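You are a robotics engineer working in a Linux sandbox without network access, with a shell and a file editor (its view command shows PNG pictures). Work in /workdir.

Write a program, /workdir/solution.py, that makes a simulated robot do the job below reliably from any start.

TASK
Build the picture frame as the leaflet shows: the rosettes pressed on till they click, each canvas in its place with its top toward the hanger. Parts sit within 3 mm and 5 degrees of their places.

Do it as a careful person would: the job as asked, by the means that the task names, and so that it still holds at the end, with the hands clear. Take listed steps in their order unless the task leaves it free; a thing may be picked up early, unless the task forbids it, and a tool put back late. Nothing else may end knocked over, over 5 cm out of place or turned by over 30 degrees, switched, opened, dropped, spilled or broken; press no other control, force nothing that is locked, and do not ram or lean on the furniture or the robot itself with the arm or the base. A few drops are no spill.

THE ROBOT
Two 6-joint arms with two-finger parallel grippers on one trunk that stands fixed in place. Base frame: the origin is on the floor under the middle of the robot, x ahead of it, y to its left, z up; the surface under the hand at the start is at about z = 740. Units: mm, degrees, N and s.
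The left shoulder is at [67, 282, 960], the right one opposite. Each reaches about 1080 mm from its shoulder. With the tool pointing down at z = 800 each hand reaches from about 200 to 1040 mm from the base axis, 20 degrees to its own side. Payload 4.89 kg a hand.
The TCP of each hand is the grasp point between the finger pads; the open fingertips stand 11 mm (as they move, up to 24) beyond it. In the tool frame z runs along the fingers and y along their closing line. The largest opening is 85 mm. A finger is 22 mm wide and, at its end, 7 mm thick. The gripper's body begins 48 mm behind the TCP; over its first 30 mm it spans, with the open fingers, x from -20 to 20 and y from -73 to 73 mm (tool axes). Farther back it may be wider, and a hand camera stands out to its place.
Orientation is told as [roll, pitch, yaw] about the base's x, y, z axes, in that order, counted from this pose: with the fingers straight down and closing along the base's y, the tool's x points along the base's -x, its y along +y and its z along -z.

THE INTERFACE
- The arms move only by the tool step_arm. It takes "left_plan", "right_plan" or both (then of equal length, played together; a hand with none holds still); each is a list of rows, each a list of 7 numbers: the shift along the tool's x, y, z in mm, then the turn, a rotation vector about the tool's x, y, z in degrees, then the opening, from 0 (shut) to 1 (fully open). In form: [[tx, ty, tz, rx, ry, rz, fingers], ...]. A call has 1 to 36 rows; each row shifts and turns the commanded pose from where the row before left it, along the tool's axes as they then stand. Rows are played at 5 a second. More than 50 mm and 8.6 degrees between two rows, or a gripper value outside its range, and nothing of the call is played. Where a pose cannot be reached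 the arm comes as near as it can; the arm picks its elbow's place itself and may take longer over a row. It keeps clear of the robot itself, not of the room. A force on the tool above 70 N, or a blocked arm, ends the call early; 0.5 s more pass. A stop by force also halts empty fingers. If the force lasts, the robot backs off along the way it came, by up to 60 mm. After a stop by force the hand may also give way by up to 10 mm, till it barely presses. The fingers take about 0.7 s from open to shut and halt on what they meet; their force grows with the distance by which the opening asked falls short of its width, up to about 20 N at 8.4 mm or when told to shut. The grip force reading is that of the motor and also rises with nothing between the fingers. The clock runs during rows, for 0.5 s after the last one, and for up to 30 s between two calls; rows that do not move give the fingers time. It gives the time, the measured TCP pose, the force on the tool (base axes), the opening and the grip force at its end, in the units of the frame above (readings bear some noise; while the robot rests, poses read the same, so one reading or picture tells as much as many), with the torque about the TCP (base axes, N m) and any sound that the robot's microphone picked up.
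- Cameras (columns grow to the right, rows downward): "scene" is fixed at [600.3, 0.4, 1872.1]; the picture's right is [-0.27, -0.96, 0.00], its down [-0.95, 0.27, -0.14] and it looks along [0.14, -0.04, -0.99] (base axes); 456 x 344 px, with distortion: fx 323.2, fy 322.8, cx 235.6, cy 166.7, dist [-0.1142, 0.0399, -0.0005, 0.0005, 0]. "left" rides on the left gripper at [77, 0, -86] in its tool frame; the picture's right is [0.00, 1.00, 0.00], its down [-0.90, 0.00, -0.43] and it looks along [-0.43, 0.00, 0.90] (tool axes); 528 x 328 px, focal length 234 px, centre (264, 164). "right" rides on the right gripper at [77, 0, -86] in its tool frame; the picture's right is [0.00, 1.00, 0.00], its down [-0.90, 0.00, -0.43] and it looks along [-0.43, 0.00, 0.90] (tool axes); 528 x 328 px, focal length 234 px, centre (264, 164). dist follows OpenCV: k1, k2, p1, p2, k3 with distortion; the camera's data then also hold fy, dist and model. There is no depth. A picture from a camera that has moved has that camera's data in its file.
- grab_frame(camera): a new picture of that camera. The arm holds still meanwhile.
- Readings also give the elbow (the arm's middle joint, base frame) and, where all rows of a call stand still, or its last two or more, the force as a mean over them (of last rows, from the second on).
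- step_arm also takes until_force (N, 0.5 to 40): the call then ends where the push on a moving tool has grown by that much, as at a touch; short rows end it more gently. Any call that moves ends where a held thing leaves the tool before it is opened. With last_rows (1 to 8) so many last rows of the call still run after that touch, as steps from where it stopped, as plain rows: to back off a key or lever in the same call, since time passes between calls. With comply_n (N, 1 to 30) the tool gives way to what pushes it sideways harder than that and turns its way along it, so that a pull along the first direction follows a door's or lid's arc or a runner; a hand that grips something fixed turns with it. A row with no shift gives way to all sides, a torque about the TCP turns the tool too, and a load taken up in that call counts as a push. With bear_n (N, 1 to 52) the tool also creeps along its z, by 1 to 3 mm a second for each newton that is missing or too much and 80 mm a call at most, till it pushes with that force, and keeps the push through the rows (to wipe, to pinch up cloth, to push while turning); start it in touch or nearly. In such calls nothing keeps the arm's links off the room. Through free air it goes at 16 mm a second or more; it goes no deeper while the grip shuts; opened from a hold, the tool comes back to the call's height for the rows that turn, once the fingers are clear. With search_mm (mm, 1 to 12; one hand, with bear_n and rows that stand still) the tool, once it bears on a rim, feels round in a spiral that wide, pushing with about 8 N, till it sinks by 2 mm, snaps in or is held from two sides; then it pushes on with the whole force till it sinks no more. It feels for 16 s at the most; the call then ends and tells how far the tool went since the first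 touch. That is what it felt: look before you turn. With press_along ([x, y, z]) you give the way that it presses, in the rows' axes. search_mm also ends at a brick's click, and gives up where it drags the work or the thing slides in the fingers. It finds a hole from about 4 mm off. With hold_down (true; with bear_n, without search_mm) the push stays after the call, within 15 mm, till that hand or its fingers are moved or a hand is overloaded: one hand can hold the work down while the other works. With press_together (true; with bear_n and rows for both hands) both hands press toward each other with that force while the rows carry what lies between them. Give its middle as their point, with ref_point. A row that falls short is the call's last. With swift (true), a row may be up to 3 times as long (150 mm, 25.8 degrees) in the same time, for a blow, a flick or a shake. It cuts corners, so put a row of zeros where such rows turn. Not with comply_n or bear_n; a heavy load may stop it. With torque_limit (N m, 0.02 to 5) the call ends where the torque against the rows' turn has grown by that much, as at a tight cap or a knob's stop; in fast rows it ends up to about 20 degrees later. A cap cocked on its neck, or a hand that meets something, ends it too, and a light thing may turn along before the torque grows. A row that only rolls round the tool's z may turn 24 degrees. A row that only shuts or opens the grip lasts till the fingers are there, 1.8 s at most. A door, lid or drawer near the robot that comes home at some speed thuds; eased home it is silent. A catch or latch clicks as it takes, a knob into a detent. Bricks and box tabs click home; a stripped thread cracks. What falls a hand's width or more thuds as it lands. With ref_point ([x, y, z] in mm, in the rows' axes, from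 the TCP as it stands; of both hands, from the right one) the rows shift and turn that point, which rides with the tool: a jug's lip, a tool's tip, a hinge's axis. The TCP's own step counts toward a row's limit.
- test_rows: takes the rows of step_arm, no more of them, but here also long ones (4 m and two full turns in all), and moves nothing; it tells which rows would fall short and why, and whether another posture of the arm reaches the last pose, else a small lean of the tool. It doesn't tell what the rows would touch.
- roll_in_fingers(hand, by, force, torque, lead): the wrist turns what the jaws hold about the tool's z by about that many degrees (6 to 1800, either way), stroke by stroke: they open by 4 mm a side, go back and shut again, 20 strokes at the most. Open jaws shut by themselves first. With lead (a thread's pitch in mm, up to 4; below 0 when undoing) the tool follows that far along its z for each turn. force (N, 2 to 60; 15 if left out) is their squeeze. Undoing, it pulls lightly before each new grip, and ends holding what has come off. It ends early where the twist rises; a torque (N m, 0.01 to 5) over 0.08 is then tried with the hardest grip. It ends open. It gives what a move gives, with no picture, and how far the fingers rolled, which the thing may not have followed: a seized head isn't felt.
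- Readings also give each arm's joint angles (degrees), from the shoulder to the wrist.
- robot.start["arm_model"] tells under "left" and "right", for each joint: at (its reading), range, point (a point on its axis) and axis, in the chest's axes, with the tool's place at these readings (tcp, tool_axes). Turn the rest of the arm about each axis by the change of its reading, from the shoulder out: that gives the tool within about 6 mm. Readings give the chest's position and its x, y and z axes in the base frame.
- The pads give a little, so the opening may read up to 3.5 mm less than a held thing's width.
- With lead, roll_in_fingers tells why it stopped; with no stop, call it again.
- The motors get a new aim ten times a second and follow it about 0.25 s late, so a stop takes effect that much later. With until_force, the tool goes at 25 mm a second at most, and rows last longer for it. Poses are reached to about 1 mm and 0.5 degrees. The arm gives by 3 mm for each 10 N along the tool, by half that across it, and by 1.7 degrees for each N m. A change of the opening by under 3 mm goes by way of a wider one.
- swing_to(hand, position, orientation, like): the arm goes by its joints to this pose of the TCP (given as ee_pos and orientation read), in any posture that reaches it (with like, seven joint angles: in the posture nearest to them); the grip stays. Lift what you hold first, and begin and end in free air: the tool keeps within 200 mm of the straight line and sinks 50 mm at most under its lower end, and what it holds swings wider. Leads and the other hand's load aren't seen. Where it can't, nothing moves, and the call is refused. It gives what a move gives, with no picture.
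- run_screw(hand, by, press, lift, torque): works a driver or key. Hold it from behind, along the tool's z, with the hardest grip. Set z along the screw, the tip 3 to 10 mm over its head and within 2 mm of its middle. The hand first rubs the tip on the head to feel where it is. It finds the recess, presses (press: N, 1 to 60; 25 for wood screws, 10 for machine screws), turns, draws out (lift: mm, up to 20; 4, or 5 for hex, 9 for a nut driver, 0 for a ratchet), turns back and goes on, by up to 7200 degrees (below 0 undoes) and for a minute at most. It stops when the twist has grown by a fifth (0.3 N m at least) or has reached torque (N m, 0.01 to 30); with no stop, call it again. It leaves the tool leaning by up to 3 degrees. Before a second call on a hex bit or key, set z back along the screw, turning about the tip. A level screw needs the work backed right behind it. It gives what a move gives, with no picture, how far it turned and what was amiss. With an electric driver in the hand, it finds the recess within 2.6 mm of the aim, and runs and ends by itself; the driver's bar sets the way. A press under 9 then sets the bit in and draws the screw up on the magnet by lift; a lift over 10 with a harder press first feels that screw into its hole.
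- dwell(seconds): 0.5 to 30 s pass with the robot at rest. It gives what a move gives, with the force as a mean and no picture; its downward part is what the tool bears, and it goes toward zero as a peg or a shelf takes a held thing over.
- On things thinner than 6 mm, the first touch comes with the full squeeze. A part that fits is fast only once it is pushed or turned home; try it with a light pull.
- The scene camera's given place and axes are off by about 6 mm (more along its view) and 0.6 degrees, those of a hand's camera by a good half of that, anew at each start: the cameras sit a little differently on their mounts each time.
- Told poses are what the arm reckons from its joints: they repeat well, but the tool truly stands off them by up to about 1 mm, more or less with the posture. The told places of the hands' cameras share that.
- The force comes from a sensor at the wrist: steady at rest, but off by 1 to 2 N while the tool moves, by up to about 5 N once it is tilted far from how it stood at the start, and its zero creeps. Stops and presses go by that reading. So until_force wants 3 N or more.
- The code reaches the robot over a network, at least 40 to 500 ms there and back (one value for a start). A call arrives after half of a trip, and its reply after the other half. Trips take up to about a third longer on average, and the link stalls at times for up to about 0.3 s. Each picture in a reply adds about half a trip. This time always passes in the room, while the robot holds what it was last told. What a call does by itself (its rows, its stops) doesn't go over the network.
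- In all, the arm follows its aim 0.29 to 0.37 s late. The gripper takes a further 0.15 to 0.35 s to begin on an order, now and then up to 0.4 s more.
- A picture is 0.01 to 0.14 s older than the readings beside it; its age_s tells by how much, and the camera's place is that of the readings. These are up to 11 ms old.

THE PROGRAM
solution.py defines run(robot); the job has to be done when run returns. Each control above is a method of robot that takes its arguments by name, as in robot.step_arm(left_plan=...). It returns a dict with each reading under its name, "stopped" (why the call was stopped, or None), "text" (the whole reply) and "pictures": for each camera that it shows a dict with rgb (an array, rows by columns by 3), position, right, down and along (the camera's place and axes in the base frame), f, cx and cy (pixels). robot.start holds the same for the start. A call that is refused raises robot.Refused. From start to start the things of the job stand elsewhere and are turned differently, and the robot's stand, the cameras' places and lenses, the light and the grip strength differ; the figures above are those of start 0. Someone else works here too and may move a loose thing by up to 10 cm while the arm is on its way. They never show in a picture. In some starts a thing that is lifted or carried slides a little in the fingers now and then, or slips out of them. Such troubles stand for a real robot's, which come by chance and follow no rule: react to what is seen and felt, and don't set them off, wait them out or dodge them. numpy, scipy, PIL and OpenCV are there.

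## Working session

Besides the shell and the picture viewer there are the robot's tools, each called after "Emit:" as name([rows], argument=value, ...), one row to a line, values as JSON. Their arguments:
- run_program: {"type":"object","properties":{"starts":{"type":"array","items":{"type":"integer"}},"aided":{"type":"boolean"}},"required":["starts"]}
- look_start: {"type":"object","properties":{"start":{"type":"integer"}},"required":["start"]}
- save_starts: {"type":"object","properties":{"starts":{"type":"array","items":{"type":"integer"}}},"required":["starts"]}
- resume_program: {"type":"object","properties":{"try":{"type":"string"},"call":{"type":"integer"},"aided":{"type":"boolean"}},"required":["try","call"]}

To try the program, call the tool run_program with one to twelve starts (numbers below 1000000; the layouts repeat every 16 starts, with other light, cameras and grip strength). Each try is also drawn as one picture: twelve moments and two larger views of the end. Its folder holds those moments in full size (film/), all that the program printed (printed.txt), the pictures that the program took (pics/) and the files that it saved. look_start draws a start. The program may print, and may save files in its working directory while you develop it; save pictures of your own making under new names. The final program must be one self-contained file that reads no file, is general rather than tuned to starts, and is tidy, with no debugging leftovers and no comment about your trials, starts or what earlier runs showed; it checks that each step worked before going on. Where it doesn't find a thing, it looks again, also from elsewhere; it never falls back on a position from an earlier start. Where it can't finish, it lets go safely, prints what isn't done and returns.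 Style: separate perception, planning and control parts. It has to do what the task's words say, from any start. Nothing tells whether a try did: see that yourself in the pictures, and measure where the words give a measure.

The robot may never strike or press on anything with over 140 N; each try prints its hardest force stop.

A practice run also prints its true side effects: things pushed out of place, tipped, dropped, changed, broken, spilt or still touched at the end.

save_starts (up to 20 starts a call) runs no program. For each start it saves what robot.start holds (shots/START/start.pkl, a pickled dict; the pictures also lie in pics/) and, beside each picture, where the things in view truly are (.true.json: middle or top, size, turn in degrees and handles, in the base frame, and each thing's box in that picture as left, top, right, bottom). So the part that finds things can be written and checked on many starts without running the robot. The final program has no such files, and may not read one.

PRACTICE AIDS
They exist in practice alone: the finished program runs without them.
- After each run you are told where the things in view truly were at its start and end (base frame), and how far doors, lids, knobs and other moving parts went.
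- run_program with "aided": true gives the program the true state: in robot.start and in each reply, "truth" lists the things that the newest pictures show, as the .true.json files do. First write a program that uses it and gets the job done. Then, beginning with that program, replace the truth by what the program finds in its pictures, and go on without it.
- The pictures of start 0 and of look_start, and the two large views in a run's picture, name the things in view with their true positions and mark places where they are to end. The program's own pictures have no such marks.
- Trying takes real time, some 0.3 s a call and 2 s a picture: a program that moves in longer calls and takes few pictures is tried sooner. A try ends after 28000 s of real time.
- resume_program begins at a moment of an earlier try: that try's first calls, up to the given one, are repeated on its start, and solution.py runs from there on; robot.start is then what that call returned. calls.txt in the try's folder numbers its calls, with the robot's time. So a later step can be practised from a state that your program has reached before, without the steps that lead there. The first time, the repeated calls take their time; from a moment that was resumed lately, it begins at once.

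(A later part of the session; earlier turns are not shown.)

```bash
cd /workdir; cat src/a_geometry.py src/b_kit.py
```

```text
"""Builds the gallery picture frame of the leaflet with two arms and their hand cameras.

Sections: geometry, the kit, perception, planning, control, the job.
Units are mm, degrees and N. A pose is a 4 x 4 matrix in the base frame unless named otherwise.
"""
import itertools
from dataclasses import dataclass
from functools import cache, cached_property

import cv2
import numpy as np
from scipy.optimize import least_squares, linear_sum_assignment
from scipy.spatial.transform import Rotation

# ======================================================================================
# Geometry
# ======================================================================================

UP = np.array([0.0, 0.0, 1.0])
TOOL_DOWN = np.diag([-1.0, 1.0, -1.0])


def turn(axis, degrees):
    """Rotation about the axis 'x', 'y' or 'z'."""
    c, s = np.cos(np.radians(degrees)), np.sin(np.radians(degrees))
    i, j = {"x": (1, 2), "y": (2, 0), "z": (0, 1)}[axis]
    rotation = np.eye(3)
    rotation[i, i], rotation[i, j], rotation[j, i], rotation[j, j] = c, -s, s, c
    return rotation


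def pose(position=(0, 0, 0), rotation=None):
    result = np.eye(4)
    result[:3, 3] = position
    if rotation is not None:
        result[:3, :3] = rotation
    return result


def level(x, y, z, yaw=0.0):
    """Pose of something that lies level."""
    return pose((x, y, z), turn("z", yaw))


def raised(place, height):
    return pose((0, 0, height)) @ place


def inverse(place):
    return pose(-place[:3, :3].T @ place[:3, 3], place[:3, :3].T)


def apply(place, points):
    return np.asarray(points, float) @ place[:3, :3].T + place[:3, 3]


def twist(vector):
    """Pose from a shift and a rotation vector."""
    return pose(vector[:3], cv2.Rodrigues(np.radians(np.asarray(vector[3:6], float)))[0])


def untwist(place):
    return np.r_[place[:3, 3], Rotation.from_matrix(place[:3, :3]).as_rotvec(degrees=True)]


def yaw_of(place):
    return np.degrees(np.arctan2(place[1, 0], place[0, 0]))


def tilt_of(place):
    return np.degrees(np.arccos(np.clip(place[2, 2], -1, 1)))


def wrap(angle, period=360.0):
    return (angle + period / 2) % period - period / 2


def distance(first, second):
    """Level distance between two poses."""
    return float(np.hypot(*(first[:2, 3] - second[:2, 3])))


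def corners_of(boxes):
    return np.array([corner for low, high in boxes for corner in itertools.product(*zip(low, high))])


def rays_blocked(eye, points, boxes, margin):
    """For each point, whether one of the boxes lies between it and the eye."""
    way = eye - points
    way = np.where(abs(way) < 1e-9, 1e-9, way)[:, None]
    first = (boxes[:, 0] - margin - points[:, None]) / way
    second = (boxes[:, 1] + margin - points[:, None]) / way
    enter, leave = np.minimum(first, second).max(2), np.maximum(first, second).min(2)
    return ((leave > np.maximum(enter, 0)) & (enter < 1)).any(1)


class Shape:
    """A rigid body as boxes (for occlusion and clearance) and as points along its edges."""

    def __init__(self, spacing=2.5):
        self.spacing = spacing
        self.samples = []
        self.solids = []

    def edge(self, start, end, normal, other_normal, crease=True):
        """An edge between two faces. A crease also shows when both of them face the camera."""
        start, end = np.array(start, float), np.array(end, float)
        length = np.linalg.norm(end - start)
        count = max(1, round(length / self.spacing))
        for share in (np.arange(count) + 0.5) / count:
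            self.samples.append(np.r_[start + share * (end - start), (end - start) / length,
                                      normal, other_normal, crease])

    def marking(self, points, normal=UP):
        for start, end in zip(points[:-1], points[1:]):
            self.edge(start, end, normal, normal)

    def prism(self, profile, near, far, crease=True):
        """An anticlockwise (x, z) profile drawn out along y."""
        profile = np.array(profile, float)
        run = np.roll(profile, -1, 0) - profile
        normals = np.c_[run[:, 1], np.zeros(len(run)), -run[:, 0]] / np.hypot(*run.T)[:, None]
        for (x, z), (dx, dz), normal, before in zip(profile, run, normals, np.roll(normals, 1, 0)):
            self.edge((x, near, z), (x, far, z), before, normal, crease)
            self.edge((x, near, z), (x + dx, near, z + dz), normal, (0, -1, 0), crease)
            self.edge((x, far, z), (x + dx, far, z + dz), normal, (0, 1, 0), crease)

    def block(self, low, high, crease=True):
        profile = [(low[0], low[2]), (high[0], low[2]), (high[0], high[2]), (low[0], high[2])]
        self.prism(profile, low[1], high[1], crease)
        self.solids.append((low, high))

    def lathe(self, centre, profile, facets, lobes=0.0, creases=()):
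        """A (radius, z) profile swept round an upright axis, with eight lobes of that relative height."""
        angle = np.arange(facets) * 2 * np.pi / facets
        swell = 1 + lobes * (1 - np.cos(8 * angle)) / 2
        rings = np.array([np.c_[centre[0] + r * swell * np.cos(angle), centre[1] + r * swell * np.sin(angle),
                                np.full(facets, z)] for r, z in profile])
        sides = np.cross(np.roll(rings, -1, 1)[:-1] - rings[:-1], rings[1:] - rings[:-1])
        sides /= np.linalg.norm(sides, axis=2, keepdims=True)
        faces = np.concatenate([np.tile(-UP, (1, facets, 1)), sides, np.tile(UP, (1, facets, 1))])
        for j, i in itertools.product(range(len(profile)), range(facets)):
            self.edge(rings[j, i], rings[j, (i + 1) % facets], faces[j, i], faces[j + 1, i], j in creases)
            if j + 1 < len(profile):
                self.edge(rings[j, i], rings[j + 1, i], faces[j + 1, i - 1], faces[j + 1, i], False)

    @cached_property
    def edges(self):
        """Points, tangents, the normals of the two faces, and the crease flags."""
        table = np.array(self.samples)
        return table[:, 0:3], table[:, 3:6], table[:, 6:9], table[:, 9:12], table[:, 12] > 0

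    @cached_property
    def boxes(self):
        return np.array(self.solids, float)

    @cached_property
    def corners(self):
        return corners_of([(self.boxes[:, 0].min(0), self.boxes[:, 1].max(0))])


# ======================================================================================
# The kit: its parts and where the leaflet puts them
# ======================================================================================
# A part's own frame lies in the middle of its underside, x along its length. The y axis of
# the board points to the hanger, and that of a canvas to the top of its picture.

TABLE_Z = 740.0
BOARD_TOP, PAD_TOP, PEG_TOP = 7.7, 10.7, 29.3
PEG_X, PEG_Y = 127.55, 67.7
CELL_X, CELL_Y = 79.7, 29.85
RAIL_HALF_WIDTH, RAIL_HEIGHT, LAP_HEIGHT = 11.55, 13.8, 7.0
DIVIDER_HALF_WIDTH, DIVIDER_HEIGHT, NOTCH_HALF_WIDTH = 4.0, 12.6, 4.6
CANVAS_HEIGHT = 17.5
HANGER = (0.0, 97.0, 4.0)
PEGS = list(itertools.product((-PEG_X, PEG_X), (-PEG_Y, PEG_Y)))
CELLS = list(itertools.product((-CELL_X, 0.0, CELL_X), (-CELL_Y, CELL_Y)))

GREEN, WOOD, PAD, BROWN = (135, 170, 130), (195, 165, 105), (52, 52, 44), (105, 58, 30)
GOLD, WHITE, HOLE = (190, 145, 35), (220, 212, 190), (35, 22, 12)

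#MOTIFS#


def motif_picture(name):
    """The picture on a canvas as an array whose rows run along its y axis."""
    palette, *rows = MOTIFS[name].split()
    colours = np.frombuffer(bytes.fromhex(palette), np.uint8).reshape(-1, 3)
    digits = np.array([int(digit, 16) for digit in "".join(rows)])
    return colours[digits.reshape(20, 28)[::-1]].astype(np.float32)


@dataclass(eq=False)
class Kind:
    """What is known about one sort of part."""
    name: str
    shape: Shape
    size: tuple             # length, width, height
    patches: list           # its look from above: (colour, x, y, half length, half width or None if round)
    symmetry: float = 180   # the smallest turn that leaves it the same
    grips: tuple = ()       # where to hold it: (shift along x, yaw of the tool, width between the pads)
    tip_height: float = 4.5  # of the fingertips over its underside
    landmarks: tuple = ()   # points that fix it lengthwise; the hand's camera must see one of them
    motif: str = None
    entry_height: float = RAIL_HEIGHT  # over its seat, from where it may touch pegs or walls
    release_height: float = 0.0  # over its seat, where the fingers have no room to take it all the way


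def make_board():
    shape = Shape(3.0)
    shape.block((-139.25, -79.4, 0), (139.25, 79.4, BOARD_TOP))
    for x, y in CELLS:
        shape.block((x - 35, y - 25, BOARD_TOP), (x + 35, y + 25, PAD_TOP), crease=False)
    for x, y in PEGS:
        shape.lathe((x, y), [(3, BOARD_TOP), (3, PEG_TOP - 2), (1.8, PEG_TOP)], 12)
        shape.solids.append(((x - 2.1, y - 2.1, BOARD_TOP), (x + 2.1, y + 2.1, PEG_TOP)))
    patches = [(WOOD, 0, 0, 139, 79)] + [(PAD, x, y, 35, 25) for x, y in CELLS]
    return Kind("board", shape, (278.5, 158.8, BOARD_TOP), patches)


def make_rail(name, hole, lap_below, shifts):
    end, body = hole + 11.8, hole - 12.3
    w, h, lap = RAIL_HALF_WIDTH, RAIL_HEIGHT, LAP_HEIGHT
    shape = Shape()
    if lap_below:
        right = [(end, 0), (end, lap), (body, lap), (body, h)]
    else:
        right = [(body, 0), (body, lap), (end, lap), (end, h)]
    shape.prism(right + [(-x, z) for x, z in reversed(right)], -w, w)
    shape.solids = [((-body, -w, 0), (body, w, h)),
                    ((-end, -w, 0 if lap_below else lap), (end, w, lap if lap_below else h))]
    face = lap if lap_below else h
    angle = np.linspace(0, 2 * np.pi, 17)
    patches = [(BROWN, 0, 0, end, w)]
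    for side in (-1, 1):
        shape.marking(np.c_[side * hole + 3.5 * np.cos(angle), 3.5 * np.sin(angle), np.full(17, face)])
        for y in (6.9, 9.2):
            shape.marking([(-body, side * y, h + 0.4), (body, side * y, h + 0.4)])
        patches += [(GOLD, 0, side * 8, body, 1.0), (HOLE, side * hole, 0, 3.5, None)]
    grips = tuple((x, yaw, 2 * w) for x in shifts for yaw in (0, 180))
    return Kind(name, shape, (2 * end, 2 * w, h), patches, grips=grips,
                landmarks=((-hole, 0, face), (hole, 0, face)), entry_height=PEG_TOP - BOARD_TOP - (face - lap))


def make_divider(name, end, notches, open_above, shifts):
    w, h, n = DIVIDER_HALF_WIDTH, DIVIDER_HEIGHT, NOTCH_HALF_WIDTH
    rim = h if open_above else 0
    cut = [point for x in notches for point in ((x - n, rim), (x - n, h / 2), (x + n, h / 2), (x + n, rim))]
    shape = Shape(2.0)
    if open_above:
        shape.prism([(-end, 0), (end, 0), (end, h)] + cut[::-1] + [(-end, h)], -w, w)
    else:
        shape.prism([(-end, 0)] + cut + [(end, 0), (end, h), (-end, h)], -w, w)
    stops = [-end] + [x + side * n for x in notches for side in (-1, 1)] + [end]
    shape.solids = [((a, -w, 0), (b, w, h)) for a, b in zip(stops[::2], stops[1::2])]
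    shape.solids.append(((-end, -w, 0 if open_above else h / 2), (end, w, h / 2 if open_above else h)))
    marks = [-end, end] + (list(notches) if open_above else [])
    return Kind(name, shape, (2 * end, 2 * w, h), [(WHITE, 0, 0, end, w + 1)],
                grips=tuple((x, yaw, 2 * w) for x in shifts for yaw in (0, 180)),
                landmarks=tuple((x, 0, h) for x in marks))


def make_rosette():
    shape = Shape()
    shape.lathe((0, 0), [(10.4, 0), (10.4, 8.6), (8.3, 11.0)], 32, lobes=0.098, creases=(1,))
    shape.solids = [((-10, -4, 0), (10, 4, 8.5)), ((-4, -10, 0), (4, 10, 8.5)),
                    ((-7.2, -7.2, 0), (7.2, 7.2, 8.5)), ((-3, -3, 0), (3, 3, 13.4))]
    return Kind("rosette", shape, (22.8, 22.8, 8.6), [(GOLD, 0, 0, 12, None)], symmetry=45,
                grips=tuple((0, yaw, 21.1) for yaw in range(0, 360, 45)), tip_height=2.2,
                entry_height=PEG_TOP - BOARD_TOP - RAIL_HEIGHT)


def make_canvas(motif):
    shape = Shape(2.0)
    shape.block((-35, -25, 0), (35, 25, CANVAS_HEIGHT))
    grips = tuple((0, yaw, 70.0 if yaw % 180 else 50.0) for yaw in range(0, 360, 90))
    return Kind(motif + " canvas", shape, (70, 50, CANVAS_HEIGHT), [(WHITE, 0, 0, 36, 26)], symmetry=360,
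                grips=grips, tip_height=9.0, motif=motif, entry_height=BOARD_TOP + RAIL_HEIGHT - PAD_TOP,
                release_height=3.2)


BOARD = make_board()
LONG_RAIL = make_rail("long rail", PEG_X, True, (0, -25, 25, -40, 40, -50, 50, -60, 60, -75, 75, -95, 95))
SHORT_RAIL = make_rail("short rail", PEG_Y, False, (0, -20, 20, -40, 40))
ROSETTE = make_rosette()
LONG_DIVIDER = make_divider("long divider", 114.7, (-CELL_X / 2, CELL_X / 2), True, (0, -20, 20, -65, 65, -95, 95))
SHORT_DIVIDER = make_divider("short divider", 54.8, (0,), False, (0, -21, 21, -28, 28, -40, 40))
CANVASES = {motif: make_canvas(motif) for motif in MOTIFS}


@dataclass(eq=False)
class Slot:
    """A place on the board, in the board's frame, and the kind of part that belongs there."""
    kind: Kind
    seat: np.ndarray
    label: str


def canvas_slots(motifs, y):
    return [Slot(CANVASES[motif], level(x, y, PAD_TOP), motif + " canvas")
            for motif, x in zip(motifs, (-CELL_X, 0, CELL_X))]


SIDES, ENDS = {-1: "left", 1: "right"}, {-1: "bottom", 1: "top"}
STEPS = [
    [Slot(LONG_RAIL, level(0, s * PEG_Y, BOARD_TOP), f"{ENDS[s]} rail") for s in ENDS],
    [Slot(SHORT_RAIL, level(s * PEG_X, 0, BOARD_TOP, 90), f"{SIDES[s]} rail") for s in SIDES],
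    [Slot(ROSETTE, level(s * PEG_X, e * PEG_Y, BOARD_TOP + RAIL_HEIGHT), f"{ENDS[e]} {SIDES[s]} rosette")
     for s in SIDES for e in ENDS],
    [Slot(LONG_DIVIDER, level(0, 0, BOARD_TOP), "long divider")],
    [Slot(SHORT_DIVIDER, level(s * CELL_X / 2, 0, BOARD_TOP, 90), f"{SIDES[s]} short divider") for s in SIDES],
    canvas_slots(("hill", "palm", "sunflower"), CELL_Y) + canvas_slots(("harbour", "cat", "poppy"), -CELL_Y),
]
SLOTS = [slot for step in STEPS for slot in step]


@dataclass(eq=False)
class Part:
    """One thing on the table, where it was last seen."""
    kind: Kind
    place: np.ndarray
    score: float = 1.0


# --------------------------------------------------------------------------------------
# The hand
# --------------------------------------------------------------------------------------

MAX_OPENING = 85.0
FINGER_HALF_WIDTH, FINGER_THICKNESS = 11.0, 7.0
CAMERA_MOUNT = pose((76.8, 0, -85.75), turn("y", -25.486) @ turn("z", 90))


def finger_length(gap):
    """How far the fingertips stand beyond the TCP."""
    return float(np.interp(gap, [0, 26, 42, 56, 71, 85], [24.1, 24.0, 22.5, 20.1, 16.4, 11.4]))


def hand_boxes(gap):
    """The gripper's body and fingers in the tool frame."""
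    tip, inner = finger_length(gap), gap / 2
    finger = [((-FINGER_HALF_WIDTH, inner, tip - 40), (FINGER_HALF_WIDTH, inner + FINGER_THICKNESS, tip)),
              ((-8, inner, tip - 40), (8, inner + 13, tip - 15)),
              ((-14, inner, tip - 58), (14, inner + 28, tip - 38)),
              ((-20, inner, -90), (20, inner + 40, tip - 53))]
    mirrored = [((low[0], -high[1], low[2]), (high[0], -low[1], high[2])) for low, high in finger]
    return np.array([((-20, -45, -130), (20, 45, -48))] + finger + mirrored, float)
```

```bash
cd /workdir; cat src/c_perception.py
```

```text
# ======================================================================================
# Perception
# ======================================================================================

@dataclass
class Camera:
    """What has been learnt about one hand camera."""
    mount: np.ndarray               # its pose in the tool frame
    bleed: float = 0.0              # px by which an edge seems shifted toward its brighter side
    table_colour: np.ndarray = None


def sample(image, pixels, interpolation=cv2.INTER_LINEAR):
    return cv2.remap(image, np.asarray(pixels, np.float32), None, interpolation, borderMode=cv2.BORDER_REPLICATE)


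class View:
    """A picture of a hand camera with the state of that hand."""
    DIRECTIONS = 12

    def __init__(self, picture, camera, tool_position, gap):
        axes = Rotation.from_matrix(np.c_[picture["right"], picture["down"], picture["along"]]).as_matrix()
        self.tool = pose(tool_position, axes @ CAMERA_MOUNT[:3, :3].T)
        self.camera, self.gap = camera, gap
        self.rgb = picture["rgb"]
        self.focal = picture["f"]
        self.centre = np.array([picture["cx"], picture["cy"]]) - 0.5
        self.size = np.array(self.rgb.shape[1::-1])

    @property
    def eye(self):
        return self.tool @ self.camera.mount

    @cached_property
    def smooth(self):
        return cv2.GaussianBlur(self.rgb.astype(np.float32), (0, 0), 0.7)

    @cached_property
    def gradients(self):
        """Colour gradients across and down, on a common scale for dim and bright pictures."""
        scale = 32 * np.clip(np.percentile(self.smooth[..., 1], 80) / 170, 0.5, 1.2)
        return cv2.Scharr(self.smooth, -1, 1, 0) / scale, cv2.Scharr(self.smooth, -1, 0, 1) / scale

    @cached_property
    def edge_maps(self):
        """For each direction of an edge's normal, how much every pixel looks like such an edge."""
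        across, down = self.gradients
        xx, xy, yy = (across * across).sum(2), (across * down).sum(2), (down * down).sum(2)
        maps = []
        for angle in np.arange(self.DIRECTIONS) * np.pi / self.DIRECTIONS:
            c, s = np.float32(np.cos(angle)), np.float32(np.sin(angle))
            normal = np.sqrt(np.maximum(xx * c * c + 2 * xy * c * s + yy * s * s, 0))
            along = np.sqrt(np.maximum(xx + yy - normal ** 2, 0))
            strength = np.maximum(normal - along, 0)
            maps.append(strength / (strength + 10))
        return np.array(maps)

    def project(self, points, eye=None):
        local = apply(inverse(self.eye if eye is None else eye), points)
        return local[..., :2] / np.maximum(local[..., 2:], 1) * self.focal + self.centre

    def sees(self, points, occluders=(), border=5):
        """Which points lie in the picture, hidden neither by the hand nor by a (shape, pose) given."""
        pixels = self.project(points)
        seen = ((pixels > border) & (pixels < self.size - 1 - border)).all(1)
        screens = [(hand_boxes(self.gap), self.tool, 1.5)] + [(s.boxes, place, 0.8) for s, place in occluders]
        for boxes, place, margin in screens:
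            back, left = inverse(place), np.flatnonzero(seen)
            seen[left] = ~rays_blocked(apply(back, self.eye[:3, 3]), apply(back, points[left]), boxes, margin)
        return seen

    def visible_edges(self, shape, place, occluders):
        """Points and tangents, in the base frame, of the edges of a body that show in this picture."""
        points, tangents, normals, other_normals, creases = shape.edges
        eye = apply(inverse(place), self.eye[:3, 3])
        front, other_front = ((n * (eye - points)).sum(1) > 0 for n in (normals, other_normals))
        index = np.flatnonzero((front != other_front) | (front & creases))
        index = index[~rays_blocked(eye, points[index], shape.boxes, -0.15)]
        index = index[self.sees(apply(place, points[index]), occluders)]
        return apply(place, points[index]), tangents[index] @ place[:3, :3].T


class Outline:
    """The edges that a group of bodies should show in one view, and where the picture has them."""

    def __init__(self, view, bodies, occluders=()):
        self.view = view
        found = [view.visible_edges(shape, place, [*occluders, *bodies[:i], *bodies[i + 1:]])
                 for i, (shape, place) in enumerate(bodies)]
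        self.points, tangents = (np.vstack(column) for column in zip(*found))
        self.pixels = view.project(self.points)
        along = view.project(self.points + 0.3 * tangents) - self.pixels
        self.along = along / (np.linalg.norm(along, axis=1, keepdims=True) + 1e-9)
        self.normals = self.along[:, ::-1] * (-1, 1)

    def flow(self, frame):
        """How the points move in the picture for each of the six small motions in that frame."""
        steps = [frame @ twist(0.05 * unit) @ inverse(frame) for unit in np.eye(6)]
        return np.stack([(self.view.project(apply(step, self.points)) - self.pixels) / 0.05 for step in steps], 2)

    def jacobian(self, frame):
        return np.einsum("ki,kij->kj", self.normals, self.flow(frame))

    def measure(self, reach):
        """Offset (px) along the normal to the best edge within reach, its strength and its brighter side."""
        offsets = np.arange(-reach - 1, reach + 1.01, 0.25)
        line = self.pixels[:, None] + offsets[:, None] * self.normals[:, None]
        slope = sum(sample(gradient, line + k * self.along[:, None], cv2.INTER_CUBIC) * weight[:, None, None]
                    for k in (-1, 0, 1) for gradient, weight in zip(self.view.gradients, self.normals.T)) / 3
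        size = np.linalg.norm(slope, axis=2)
        peaks = np.zeros_like(size)
        peaks[:, 2:-2] = size[:, 2:-2] * ((size[:, 2:-2] >= size[:, 1:-3]) & (size[:, 2:-2] > size[:, 3:-1]))
        rows = np.arange(len(size))
        best = (peaks * np.exp(-0.5 * (offsets / reach) ** 2)).argmax(1)
        strength = peaks[rows, best]
        best = np.clip(best, 2, len(offsets) - 3)
        before, peak, after = (size[rows, best + k] for k in (-2, 0, 2))
        fraction = np.clip((before - after) / (2 * (before - 2 * peak + after) - 1e-9), -0.5, 0.5)
        return offsets[best] + 0.5 * fraction, strength, np.sign(slope[rows, best].sum(1))


@dataclass
class Fit:
    """A rigid correction of where some bodies were thought to be."""
    motion: np.ndarray
    support: float              # share of their edges that the pictures confirm, in the worst direction
    spread: np.ndarray = None   # standard errors in the frame of the fit


def shifted(bodies, motion):
    return [(shape, motion @ place) for shape, place in bodies]


def edge_weights(residuals, strength, noise):
    return np.clip((strength - 2) / 12, 0, 1) / (1 + (residuals / (2 * noise)) ** 2) / noise ** 2 / 3


def search_motion(outlines, frame, ranges):
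    """The motion within the ranges that lays the outlines best on the edges of their pictures."""
    free = np.flatnonzero(ranges)
    flows = [outline.flow(frame)[..., free] for outline in outlines]
    across = [np.einsum("ki,kij->kj", o.normals, flow) ** 2 for o, flow in zip(outlines, flows)]
    total = np.vstack(across).sum(0) + 1e-9
    speed = np.sqrt((np.vstack(across) ** 2).sum(0) / total)
    counts = np.maximum(np.asarray(ranges)[free] * speed / 1.3, 1)
    counts *= min(1.0, (12000 / np.prod(2 * counts + 1)) ** (1 / len(free)))
    axes = [np.linspace(-1, 1, 2 * max(1, round(count)) + 1) for count in counts]
    shares = np.array(list(itertools.product(*axes)), np.float32)
    grid = shares * np.asarray(ranges, np.float32)[free]
    score = -0.02 * len(free) * (shares ** 2).mean(1)
    stride = max(1, sum(len(o.points) for o in outlines) // 300)
    for outline, flow, squares in zip(outlines, flows, across):
        keep = slice(None, None, stride)
        pixels = outline.pixels[keep, :, None].astype(np.float32) + flow[keep].astype(np.float32) @ grid.T
        u, v = (np.clip(np.rint(pixels[:, i]).astype(np.int32), 0, outline.view.size[i] - 1) for i in (0, 1))
        angle = np.arctan2(outline.normals[keep, 1], outline.normals[keep, 0])
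        direction = np.rint(angle / np.pi * View.DIRECTIONS).astype(int) % View.DIRECTIONS
        score += stride * (squares[keep] / total).sum(1) @ outline.view.edge_maps[direction[:, None], v, u]
    best = np.zeros(6)
    best[free] = grid[score.argmax()]
    return best


def fit_bodies(views, bodies, frame, ranges, spreads, occluders=()):
    """Moves a rigid group of (shape, pose) onto the pictures' edges.

    ranges says how far to search, and spreads how far it is likely to be off, for the three shifts
    and the three turns in the given frame.
    """
    def trace(vector):
        motion = frame @ twist(vector) @ inverse(frame)
        outlines = [Outline(view, shifted(bodies, motion), occluders) for view in views]
        return motion, [outline for outline in outlines if len(outline.points) > 5]

    vector = np.zeros(6)
    motion, outlines = trace(vector)
    if outlines and np.any(ranges):
        vector = search_motion(outlines, frame, ranges)
    stiffness = np.diag(1 / np.square(spreads))
    for reach in (3.5, 2.5, 1.5, 1.5):
        motion, outlines = trace(vector)
        if not outlines:
            return Fit(np.eye(4), 0.0, np.asarray(spreads, float))
        jacobian = np.vstack([outline.jacobian(motion @ frame) for outline in outlines])
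        readings = [outline.measure(reach) for outline in outlines]
        offsets = np.concatenate([r[0] + r[2] * o.view.camera.bleed for r, o in zip(readings, outlines)])
        strength = np.concatenate([r[1] for r in readings])
        step = np.zeros(6)
        for _ in range(4):
            weights = edge_weights(offsets - jacobian @ step, strength, max(0.3, reach / 5))
            hessian = jacobian.T @ (jacobian * weights[:, None]) + stiffness
            step = np.linalg.solve(hessian, jacobian.T @ (weights * offsets) - stiffness @ vector)
        vector = untwist(twist(vector) @ twist(step))
    confirmed = (abs(offsets - jacobian @ step) < 0.9) & (strength > 3.5)
    squares = jacobian[:, np.asarray(spreads) >= 1.5] ** 2
    support = min([confirmed.mean(), *(confirmed @ squares / (squares.sum(0) + 1e-9))])
    return Fit(frame @ twist(vector) @ inverse(frame), support, np.sqrt(np.diag(np.linalg.inv(hessian))))


def fit_lying(views, part, occluders=(), shift=6.0, swing=6.0):
    """Refines a part that lies on the table. Returns its pose and the support for it."""
    swing = min(swing, np.degrees(1.5 * shift / (part.kind.size[0] / 2)))
    if part.kind is ROSETTE:
        swing = ROSETTE.symmetry / 2
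    fit = fit_bodies(views, [(part.kind.shape, part.place)], part.place, (shift, shift, 0, 0, 0, swing),
                     (10, 10, 0.02, 0.02, 0.02, 30), occluders)
    place = fit.motion @ part.place
    return level(*place[:2, 3], TABLE_Z, yaw_of(place)), fit.support


def shows_length(kind, held, width):
    """Whether the hand's camera sees a landmark of a held part well enough to place it lengthwise."""
    if not kind.landmarks:
        return True
    points = apply(held, kind.landmarks)
    local, nudged = (apply(inverse(CAMERA_MOUNT), p) for p in (points, points + held[:3, 0]))
    rays, nudged_rays = local[:, :2] / local[:, 2:], nudged[:, :2] / nudged[:, 2:]
    return bool(((abs(rays) < (1.0, 0.62)).all(1) & (np.linalg.norm(nudged_rays - rays, axis=1) > 1 / 215)
                 & ~rays_blocked(CAMERA_MOUNT[:3, 3], points, hand_boxes(width), 1)).any())


def fit_held(view, kind, held, grip_point, doubt=1.0):
    """Refines the pose of a part in the tool frame. It can only have slid and swung between the pads."""
    place = view.tool @ held
    closing = view.tool[:3, 1]
    along = np.cross(closing, place[:3, 2])
    along /= np.linalg.norm(along)
    frame = pose(apply(view.tool, grip_point), np.c_[along, closing, np.cross(along, closing)])
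    slide = doubt * shows_length(kind, held, view.gap)
    if kind is ROSETTE and doubt <= 1:
        ranges, spreads = (2, 0, 0, 0, 0, 0), (1.5, 0.5, 0.1, 0.3, 0.3, 5)
    else:
        ranges = (2.5 * slide, 0, 2.5 * doubt, 0, min(6.0, np.degrees(8 / kind.size[0])) * doubt, 0)
        spreads = (2 * slide + 0.02, 0.7, 1.5 * doubt, 0.5, 1.5 * doubt, 5 if kind is ROSETTE else 0.7)
    fit = fit_bodies([view], [(kind.shape, place)], frame, ranges, spreads)
    return inverse(view.tool) @ fit.motion @ place, fit.support


def fit_frame(views, bodies, occluders=(), shift=4.0):
    """Refines the pose of the board, the first of the bodies, together with those that are on it."""
    board = bodies[0][1]
    frame = pose(np.r_[np.mean([view.tool[:2, 3] for view in views], 0), TABLE_Z])
    flat = level(*board[:2, 3], TABLE_Z, yaw_of(board))
    fit = fit_bodies(views, shifted(bodies, flat @ inverse(board)), frame, (shift, shift, 0, 0, 0, shift / 3),
                     (4, 4, 0.3, 0.08, 0.08, 2), occluders)
    return fit.motion @ flat, fit.support


def fit_fitted(views, kind, place, occluders):
    """Refines a part that should lie in its slot, but may have come to rest askew."""
    if kind is ROSETTE:
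        ranges, spreads = (3, 3, 0, 0, 0, ROSETTE.symmetry / 2), (3, 3, 0.1, 0.3, 0.3, 30)
    else:
        ranges, spreads = (2, 2, 0, 0, 0, np.degrees(3 / kind.size[0])), (2, 2, 0.3, 0.3, 0.3, 2)
    fit = fit_bodies(views, [(kind.shape, place)], place, ranges, spreads, occluders)
    return fit.motion @ place, fit.support


def calibrate(views, board):
    """Finds how a camera sits on its hand from its views of the board. Returns the board's pose or None."""
    camera = views[0].camera
    sightings = []
    for view in views:
        frame = pose(board[:3, 3], view.eye[:3, :3])
        seen = board
        for ranges in ((12, 12, 12, 0, 0, 0), (3, 3, 3, 0, 0, 2)):
            fit = fit_bodies([view], [(BOARD.shape, seen)], frame, ranges, (20, 20, 20, 1, 1, 3))
            seen = fit.motion @ seen
        if fit.support > 0.45:
            sightings.append((view, seen))
    if len(sightings) < 4:
        return None
    bleeds = []
    for view, seen in sightings:
        outline = Outline(view, [(BOARD.shape, seen)])
        offsets, strength, side = outline.measure(1.5)
        bleeds.append(-np.median((offsets * side)[strength > 8]))
    relative = [inverse(view.eye) @ seen for view, seen in sightings]

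    def misfit(vector):
        mount, place = CAMERA_MOUNT @ twist(vector[:6]), board @ twist(vector[6:])
        errors = [untwist(inverse(place) @ view.tool @ mount @ seen) / (0.2, 0.2, 0.3, 0.12, 0.12, 0.05)
                  for (view, _), seen in zip(sightings, relative)]
        upright = [(place[2, 3] - TABLE_Z) / 0.5, *np.degrees(place[:2, 2]) / 0.05]
        return np.r_[np.ravel(errors), upright, vector[:6] / (4, 4, 4, 0.5, 0.5, 0.5)]

    solution = least_squares(misfit, np.zeros(12), loss="soft_l1")
    if np.sqrt(np.mean(np.minimum(solution.fun ** 2, 100))) > 2.5:
        return None
    camera.mount = CAMERA_MOUNT @ twist(solution.x[:6])
    camera.bleed = float(np.median(bleeds))
    place = board @ twist(solution.x[6:])
    return level(*place[:3, 3], yaw_of(place))


# --------------------------------------------------------------------------------------
# Finding things by their colours
# --------------------------------------------------------------------------------------

def tints(colours, table_colour):
    """Brightness, redness and blueness against the table: alike in any light and camera."""
    ratio = np.log((np.asarray(colours, np.float32) + 12) / (np.asarray(table_colour, np.float32) + 12))
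    mix = np.array([[0.2, 1.5, 0], [0.3, -1.5, -0.7], [0.1, 0, 0.7]], np.float32)
    return ratio @ mix


def look_from_above(kind, x, y):
    """The colours that a part on the table shows at points of its own frame."""
    colours = np.empty((*x.shape, 3), np.float32)
    colours[:] = GREEN
    for colour, centre_x, centre_y, half_x, half_y in kind.patches:
        dx, dy = abs(x - centre_x), abs(y - centre_y)
        colours[np.hypot(dx, dy) <= half_x if half_y is None else (dx <= half_x) & (dy <= half_y)] = colour
    if kind.motif:
        inside = (abs(x) < 35) & (abs(y) < 25)
        colours[inside] = sample(motif_picture(kind.motif), np.dstack([x + 33.75, y + 23.75]) / 2.5)[inside]
    return colours


def likeness(first, second):
    first, second = (a.reshape(-1, 3) - a.reshape(-1, 3).mean(0) for a in (first, second))
    return float((first * second).sum() / (np.linalg.norm(first) * np.linalg.norm(second) + 1e-9))


def motif_match(view, kind, place, occluders=()):
    """How well a canvas' face shows its picture, and the same for what tells its top from its bottom."""
    x, y = np.meshgrid(np.arange(-31.25, 32, 2.5), np.arange(-21.25, 22, 2.5))
    points = apply(place, np.dstack([x, y, np.full_like(x, CANVAS_HEIGHT)]))
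    visible = view.sees(points.reshape(-1, 3), occluders, border=1).reshape(x.shape)
    paired = visible & visible[::-1, ::-1]
    if paired.mean() < 0.3:
        return 0.0, 0.0
    blurred = cv2.GaussianBlur(view.smooth, (0, 0), 1.0)
    seen = tints(sample(blurred, view.project(points)), view.camera.table_colour)
    known = tints(look_from_above(kind, x, y), GREEN)
    lopsided = [(picture - picture[::-1, ::-1])[paired] for picture in (seen, known)]
    return likeness(seen[visible], known[visible]), likeness(*lopsided)


def hanger_side(views, board):
    """Above zero if the brass ring lies on the board's +y side, below if on the other."""
    angle = np.radians(np.arange(20, 161, 10))
    evidence = []
    for side in (1, -1):
        peaks = []
        for view in views:
            ring = np.stack([np.c_[r * np.cos(angle), side * (HANGER[1] - 10 + r * np.sin(angle)),
                                   np.full(len(angle), HANGER[2])] for r in np.arange(7, 18)])
            points = apply(board, ring)
            if view.sees(points.reshape(-1, 3)).all():
                colours = tints(sample(view.smooth, view.project(points)), view.camera.table_colour)
                peaks.append(np.median(np.ptp(colours[..., 1] - colours[..., 2], axis=0)))
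        evidence.append(np.median(peaks) if peaks else 0.0)
    return evidence[0] - evidence[1]


def look_template(kind, yaw, step):
    """A zero-mean picture of a part with a rim of table, and the area that it covers."""
    half = np.array(kind.size[:2]) / 2 + (3 if kind.motif else 10)
    extent = np.ceil(abs(turn("z", yaw)[:2, :2]) @ half / step)
    x, y = np.meshgrid(*(np.arange(-2 * n, 2 * n + 1) * step / 2 for n in extent))
    x, y = np.moveaxis(np.dstack([x, y]) @ turn("z", yaw)[:2, :2], 2, 0)
    picture = tints(cv2.GaussianBlur(look_from_above(kind, x, y), (0, 0), 1.3)[::2, ::2], GREEN)
    area = ((abs(x) <= half[0]) & (abs(y) <= half[1]))[::2, ::2]
    return (picture - picture[area].mean(0)) * area[..., None], area.astype(np.float32)


def match_look(image, step, kind, yaws):
    """For each pixel of a map of tints, the best likeness to a part that lies there, and its yaw."""
    stack = np.dstack([image, (image ** 2).sum(2)])
    best, best_yaw = np.zeros(image.shape[:2], np.float32), np.zeros(image.shape[:2])
    for yaw in yaws:
        template, area = look_template(kind, yaw, step)
        match = sum(cv2.filter2D(image[..., c], -1, template[..., c]) for c in range(3))
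        sums = cv2.filter2D(stack, -1, area)
        energy = np.maximum(sums[..., 3] - (sums[..., :3] ** 2).sum(2) / area.sum(), 1e-6)
        own = (template ** 2).sum()
        score = match / np.sqrt(own * np.maximum(energy, 0.3 * own)) * np.minimum(1, 4 * own / energy)
        best_yaw[score > best] = yaw
        best = np.maximum(best, score)
    return best, best_yaw


class TableMap:
    """Some views laid together into one picture of the table from above."""
    STEP = 2.0
    PLANE = TABLE_Z + 12

    def __init__(self, views, low=(560, -740), high=(1240, 740)):
        self.low = np.array(low, float)
        x, y = np.meshgrid(*(np.arange(a, b, self.STEP) for a, b in zip(low, high)))
        self.points = np.dstack([x, y, np.full_like(x, self.PLANE)])
        warped = [self._warp(view) for view in views]
        self._learn_table_colours(views, warped)
        total = sum(weight for _, weight in warped)
        self.seen = total > 0
        self.image = sum(tints(colours, view.camera.table_colour) * weight[..., None]
                         for view, (colours, weight) in zip(views, warped)) / (total[..., None] + 1e-30)
        self.image = self.image.astype(np.float32)
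        self.bare = self.seen & (abs(self.image[..., 1]) < 0.2) & (abs(self.image[..., 2]) < 0.2)

    def _warp(self, view):
        pixels = view.project(self.points)
        clear = np.zeros(view.size[::-1], np.uint8)
        clear[2:-2, 2:-2] = 1
        for low, high in hand_boxes(view.gap):
            corners = apply(view.tool, corners_of([(low - 2, high + 2)]))
            corners = corners[apply(inverse(view.eye), corners)[:, 2] > 5]
            cv2.fillConvexPoly(clear, cv2.convexHull(view.project(corners).astype(np.int32)), 0)
        inset = sample(cv2.distanceTransform(clear, cv2.DIST_L2, 3), pixels)
        span = np.linalg.norm(self.points - view.eye[:3, 3], axis=2)
        return sample(view.smooth, pixels), (np.minimum(inset / 12, 1) ** 3 * (300 / span) ** 16)

    def _learn_table_colours(self, views, warped):
        middle = (self.points[..., 0] > 660) & (self.points[..., 0] < 1060) & (abs(self.points[..., 1]) < 560)
        for camera in (view.camera for view in views):
            if camera.table_colour is None:
                colours = np.vstack([colours[(weight > 0) & middle]
                                     for view, (colours, weight) in zip(views, warped) if view.camera is camera])
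                greenness = (colours[:, 1] + 1) / (colours[:, 0] + 1)
                camera.table_colour = np.median(colours[greenness >= np.percentile(greenness, 35)], axis=0)

    def _disc(self, radius):
        size = 2 * round(radius / self.STEP) + 1
        return cv2.getStructuringElement(cv2.MORPH_ELLIPSE, (size, size))

    def _hull(self, mask):
        result = np.zeros(mask.shape, np.uint8)
        if mask.any():
            cv2.fillConvexPoly(result, cv2.convexHull(cv2.findNonZero(mask.astype(np.uint8))), 1)
        return result > 0

    @cached_property
    def _extent(self):
        bare = cv2.morphologyEx(self.bare.astype(np.uint8), cv2.MORPH_OPEN, self._disc(8))
        _, labels, stats, _ = cv2.connectedComponentsWithStats(bare)
        areas = np.r_[0, stats[1:, cv2.CC_STAT_AREA]]
        return self._hull(areas[labels] > 0.2 * areas.max())

    @cached_property
    def leaflet(self):
        """What the leaflet at the back of the table stands on or hides."""
        paper = (self.image[..., 1] > 0.22) & (self.image[..., 0] > -0.05) & (self.image[..., 2] > 0)
        paper &= self._extent & (self.points[..., 0] > BACK_LIMIT)
        return self._hull(cv2.morphologyEx(paper.astype(np.uint8), cv2.MORPH_OPEN, self._disc(12)))

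    @cached_property
    def top(self):
        """Where the table top is."""
        return self._extent & ~self.leaflet

    def lookup(self, mask, points):
        """The values of a mask of this map at points on the table; False outside it."""
        column, row = np.rint((points[:, :2] - self.low) / self.STEP).astype(int).T
        inside = (row >= 0) & (row < mask.shape[0]) & (column >= 0) & (column < mask.shape[1])
        return inside & mask[np.clip(row, 0, mask.shape[0] - 1), np.clip(column, 0, mask.shape[1] - 1)]

    @cached_property
    def _coarse(self):
        return cv2.pyrDown(self.image)

    def find(self, kind, allowed, count):
        """Up to count best matches of a kind whose middles lie in the allowed mask."""
        swing = np.clip(np.degrees(20 / kind.size[0]), 4, 15)
        yaws = [0.0] if kind is ROSETTE else np.arange(0, kind.symmetry, swing)
        score, best_yaw = match_look(self._coarse, 2 * self.STEP, kind, yaws)
        score[~allowed[::2, ::2]] = 0
        found = []
        while len(found) < count and score.max() > 0.4:
            row, column = np.unravel_index(score.argmax(), score.shape)
            yaws = best_yaw[row, column] + swing * np.linspace(-2 / 3, 2 / 3, 5)
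            found.append(self._refine(kind, 2 * row, 2 * column, yaws))
            score[self.covered_by(found[-1], 8)[::2, ::2]] = 0
            score[row, column] = 0
        return found

    def _refine(self, kind, row, column, yaws):
        half = round((np.hypot(*kind.size[:2]) / 2 + 24) / self.STEP)
        window = np.pad(self.image, ((half, half), (half, half), (0, 0)))
        window = window[row:row + 2 * half + 1, column:column + 2 * half + 1]
        middle = slice(half - 3, half + 4)
        score, best_yaw = (grid[middle, middle] for grid in match_look(window, self.STEP, kind, yaws))
        best = np.unravel_index(score.argmax(), score.shape)
        x, y = self.low + self.STEP * np.array([column + best[1] - 3, row + best[0] - 3])
        return Part(kind, level(x, y, TABLE_Z, best_yaw[best]), float(score[best]))

    def covered_by(self, part, margin):
        local = apply(inverse(part.place), self.points)
        return (abs(local[..., :2]) < np.array(part.kind.size[:2]) / 2 + margin).all(2)


def detect(table_map, views, wanted, known, whole_map=None):
    """Looks for so many parts of each kind, off the known ones. Large things are looked for first."""
    found = []
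    whole_map = whole_map or table_map
    allowed = table_map.seen & whole_map.lookup(whole_map.top, table_map.points.reshape(-1, 3)).reshape(table_map.seen.shape)
    for part in known:
        allowed &= ~table_map.covered_by(part, 3)
    for kind in sorted(wanted, key=lambda kind: -kind.size[0] * kind.size[1]):
        candidates = []
        for part in table_map.find(kind, allowed, wanted[kind] + 2):
            near = sorted(views, key=lambda view: -view.sees(apply(part.place, kind.shape.corners)).sum()
                          + distance(view.eye, part.place) / 1000)[:2]
            place, support = fit_lying(near, part, shift=8)
            if kind.motif:
                place = upright_canvas(near[0], kind, place)
            candidates.append(Part(kind, place, (2 * part.score + support) / 3))
        for part in sorted(candidates, key=lambda part: -part.score)[:wanted[kind]]:
            if part.score > 0.5:
                found.append(part)
                allowed &= ~table_map.covered_by(part, 3)
    return found


def upright_canvas(view, kind, place):
    """The pose of a canvas, turned half round if its picture shows the other way up."""
    return place @ level(0, 0, 0, 180) if motif_match(view, kind, place)[1] < 0 else place
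```

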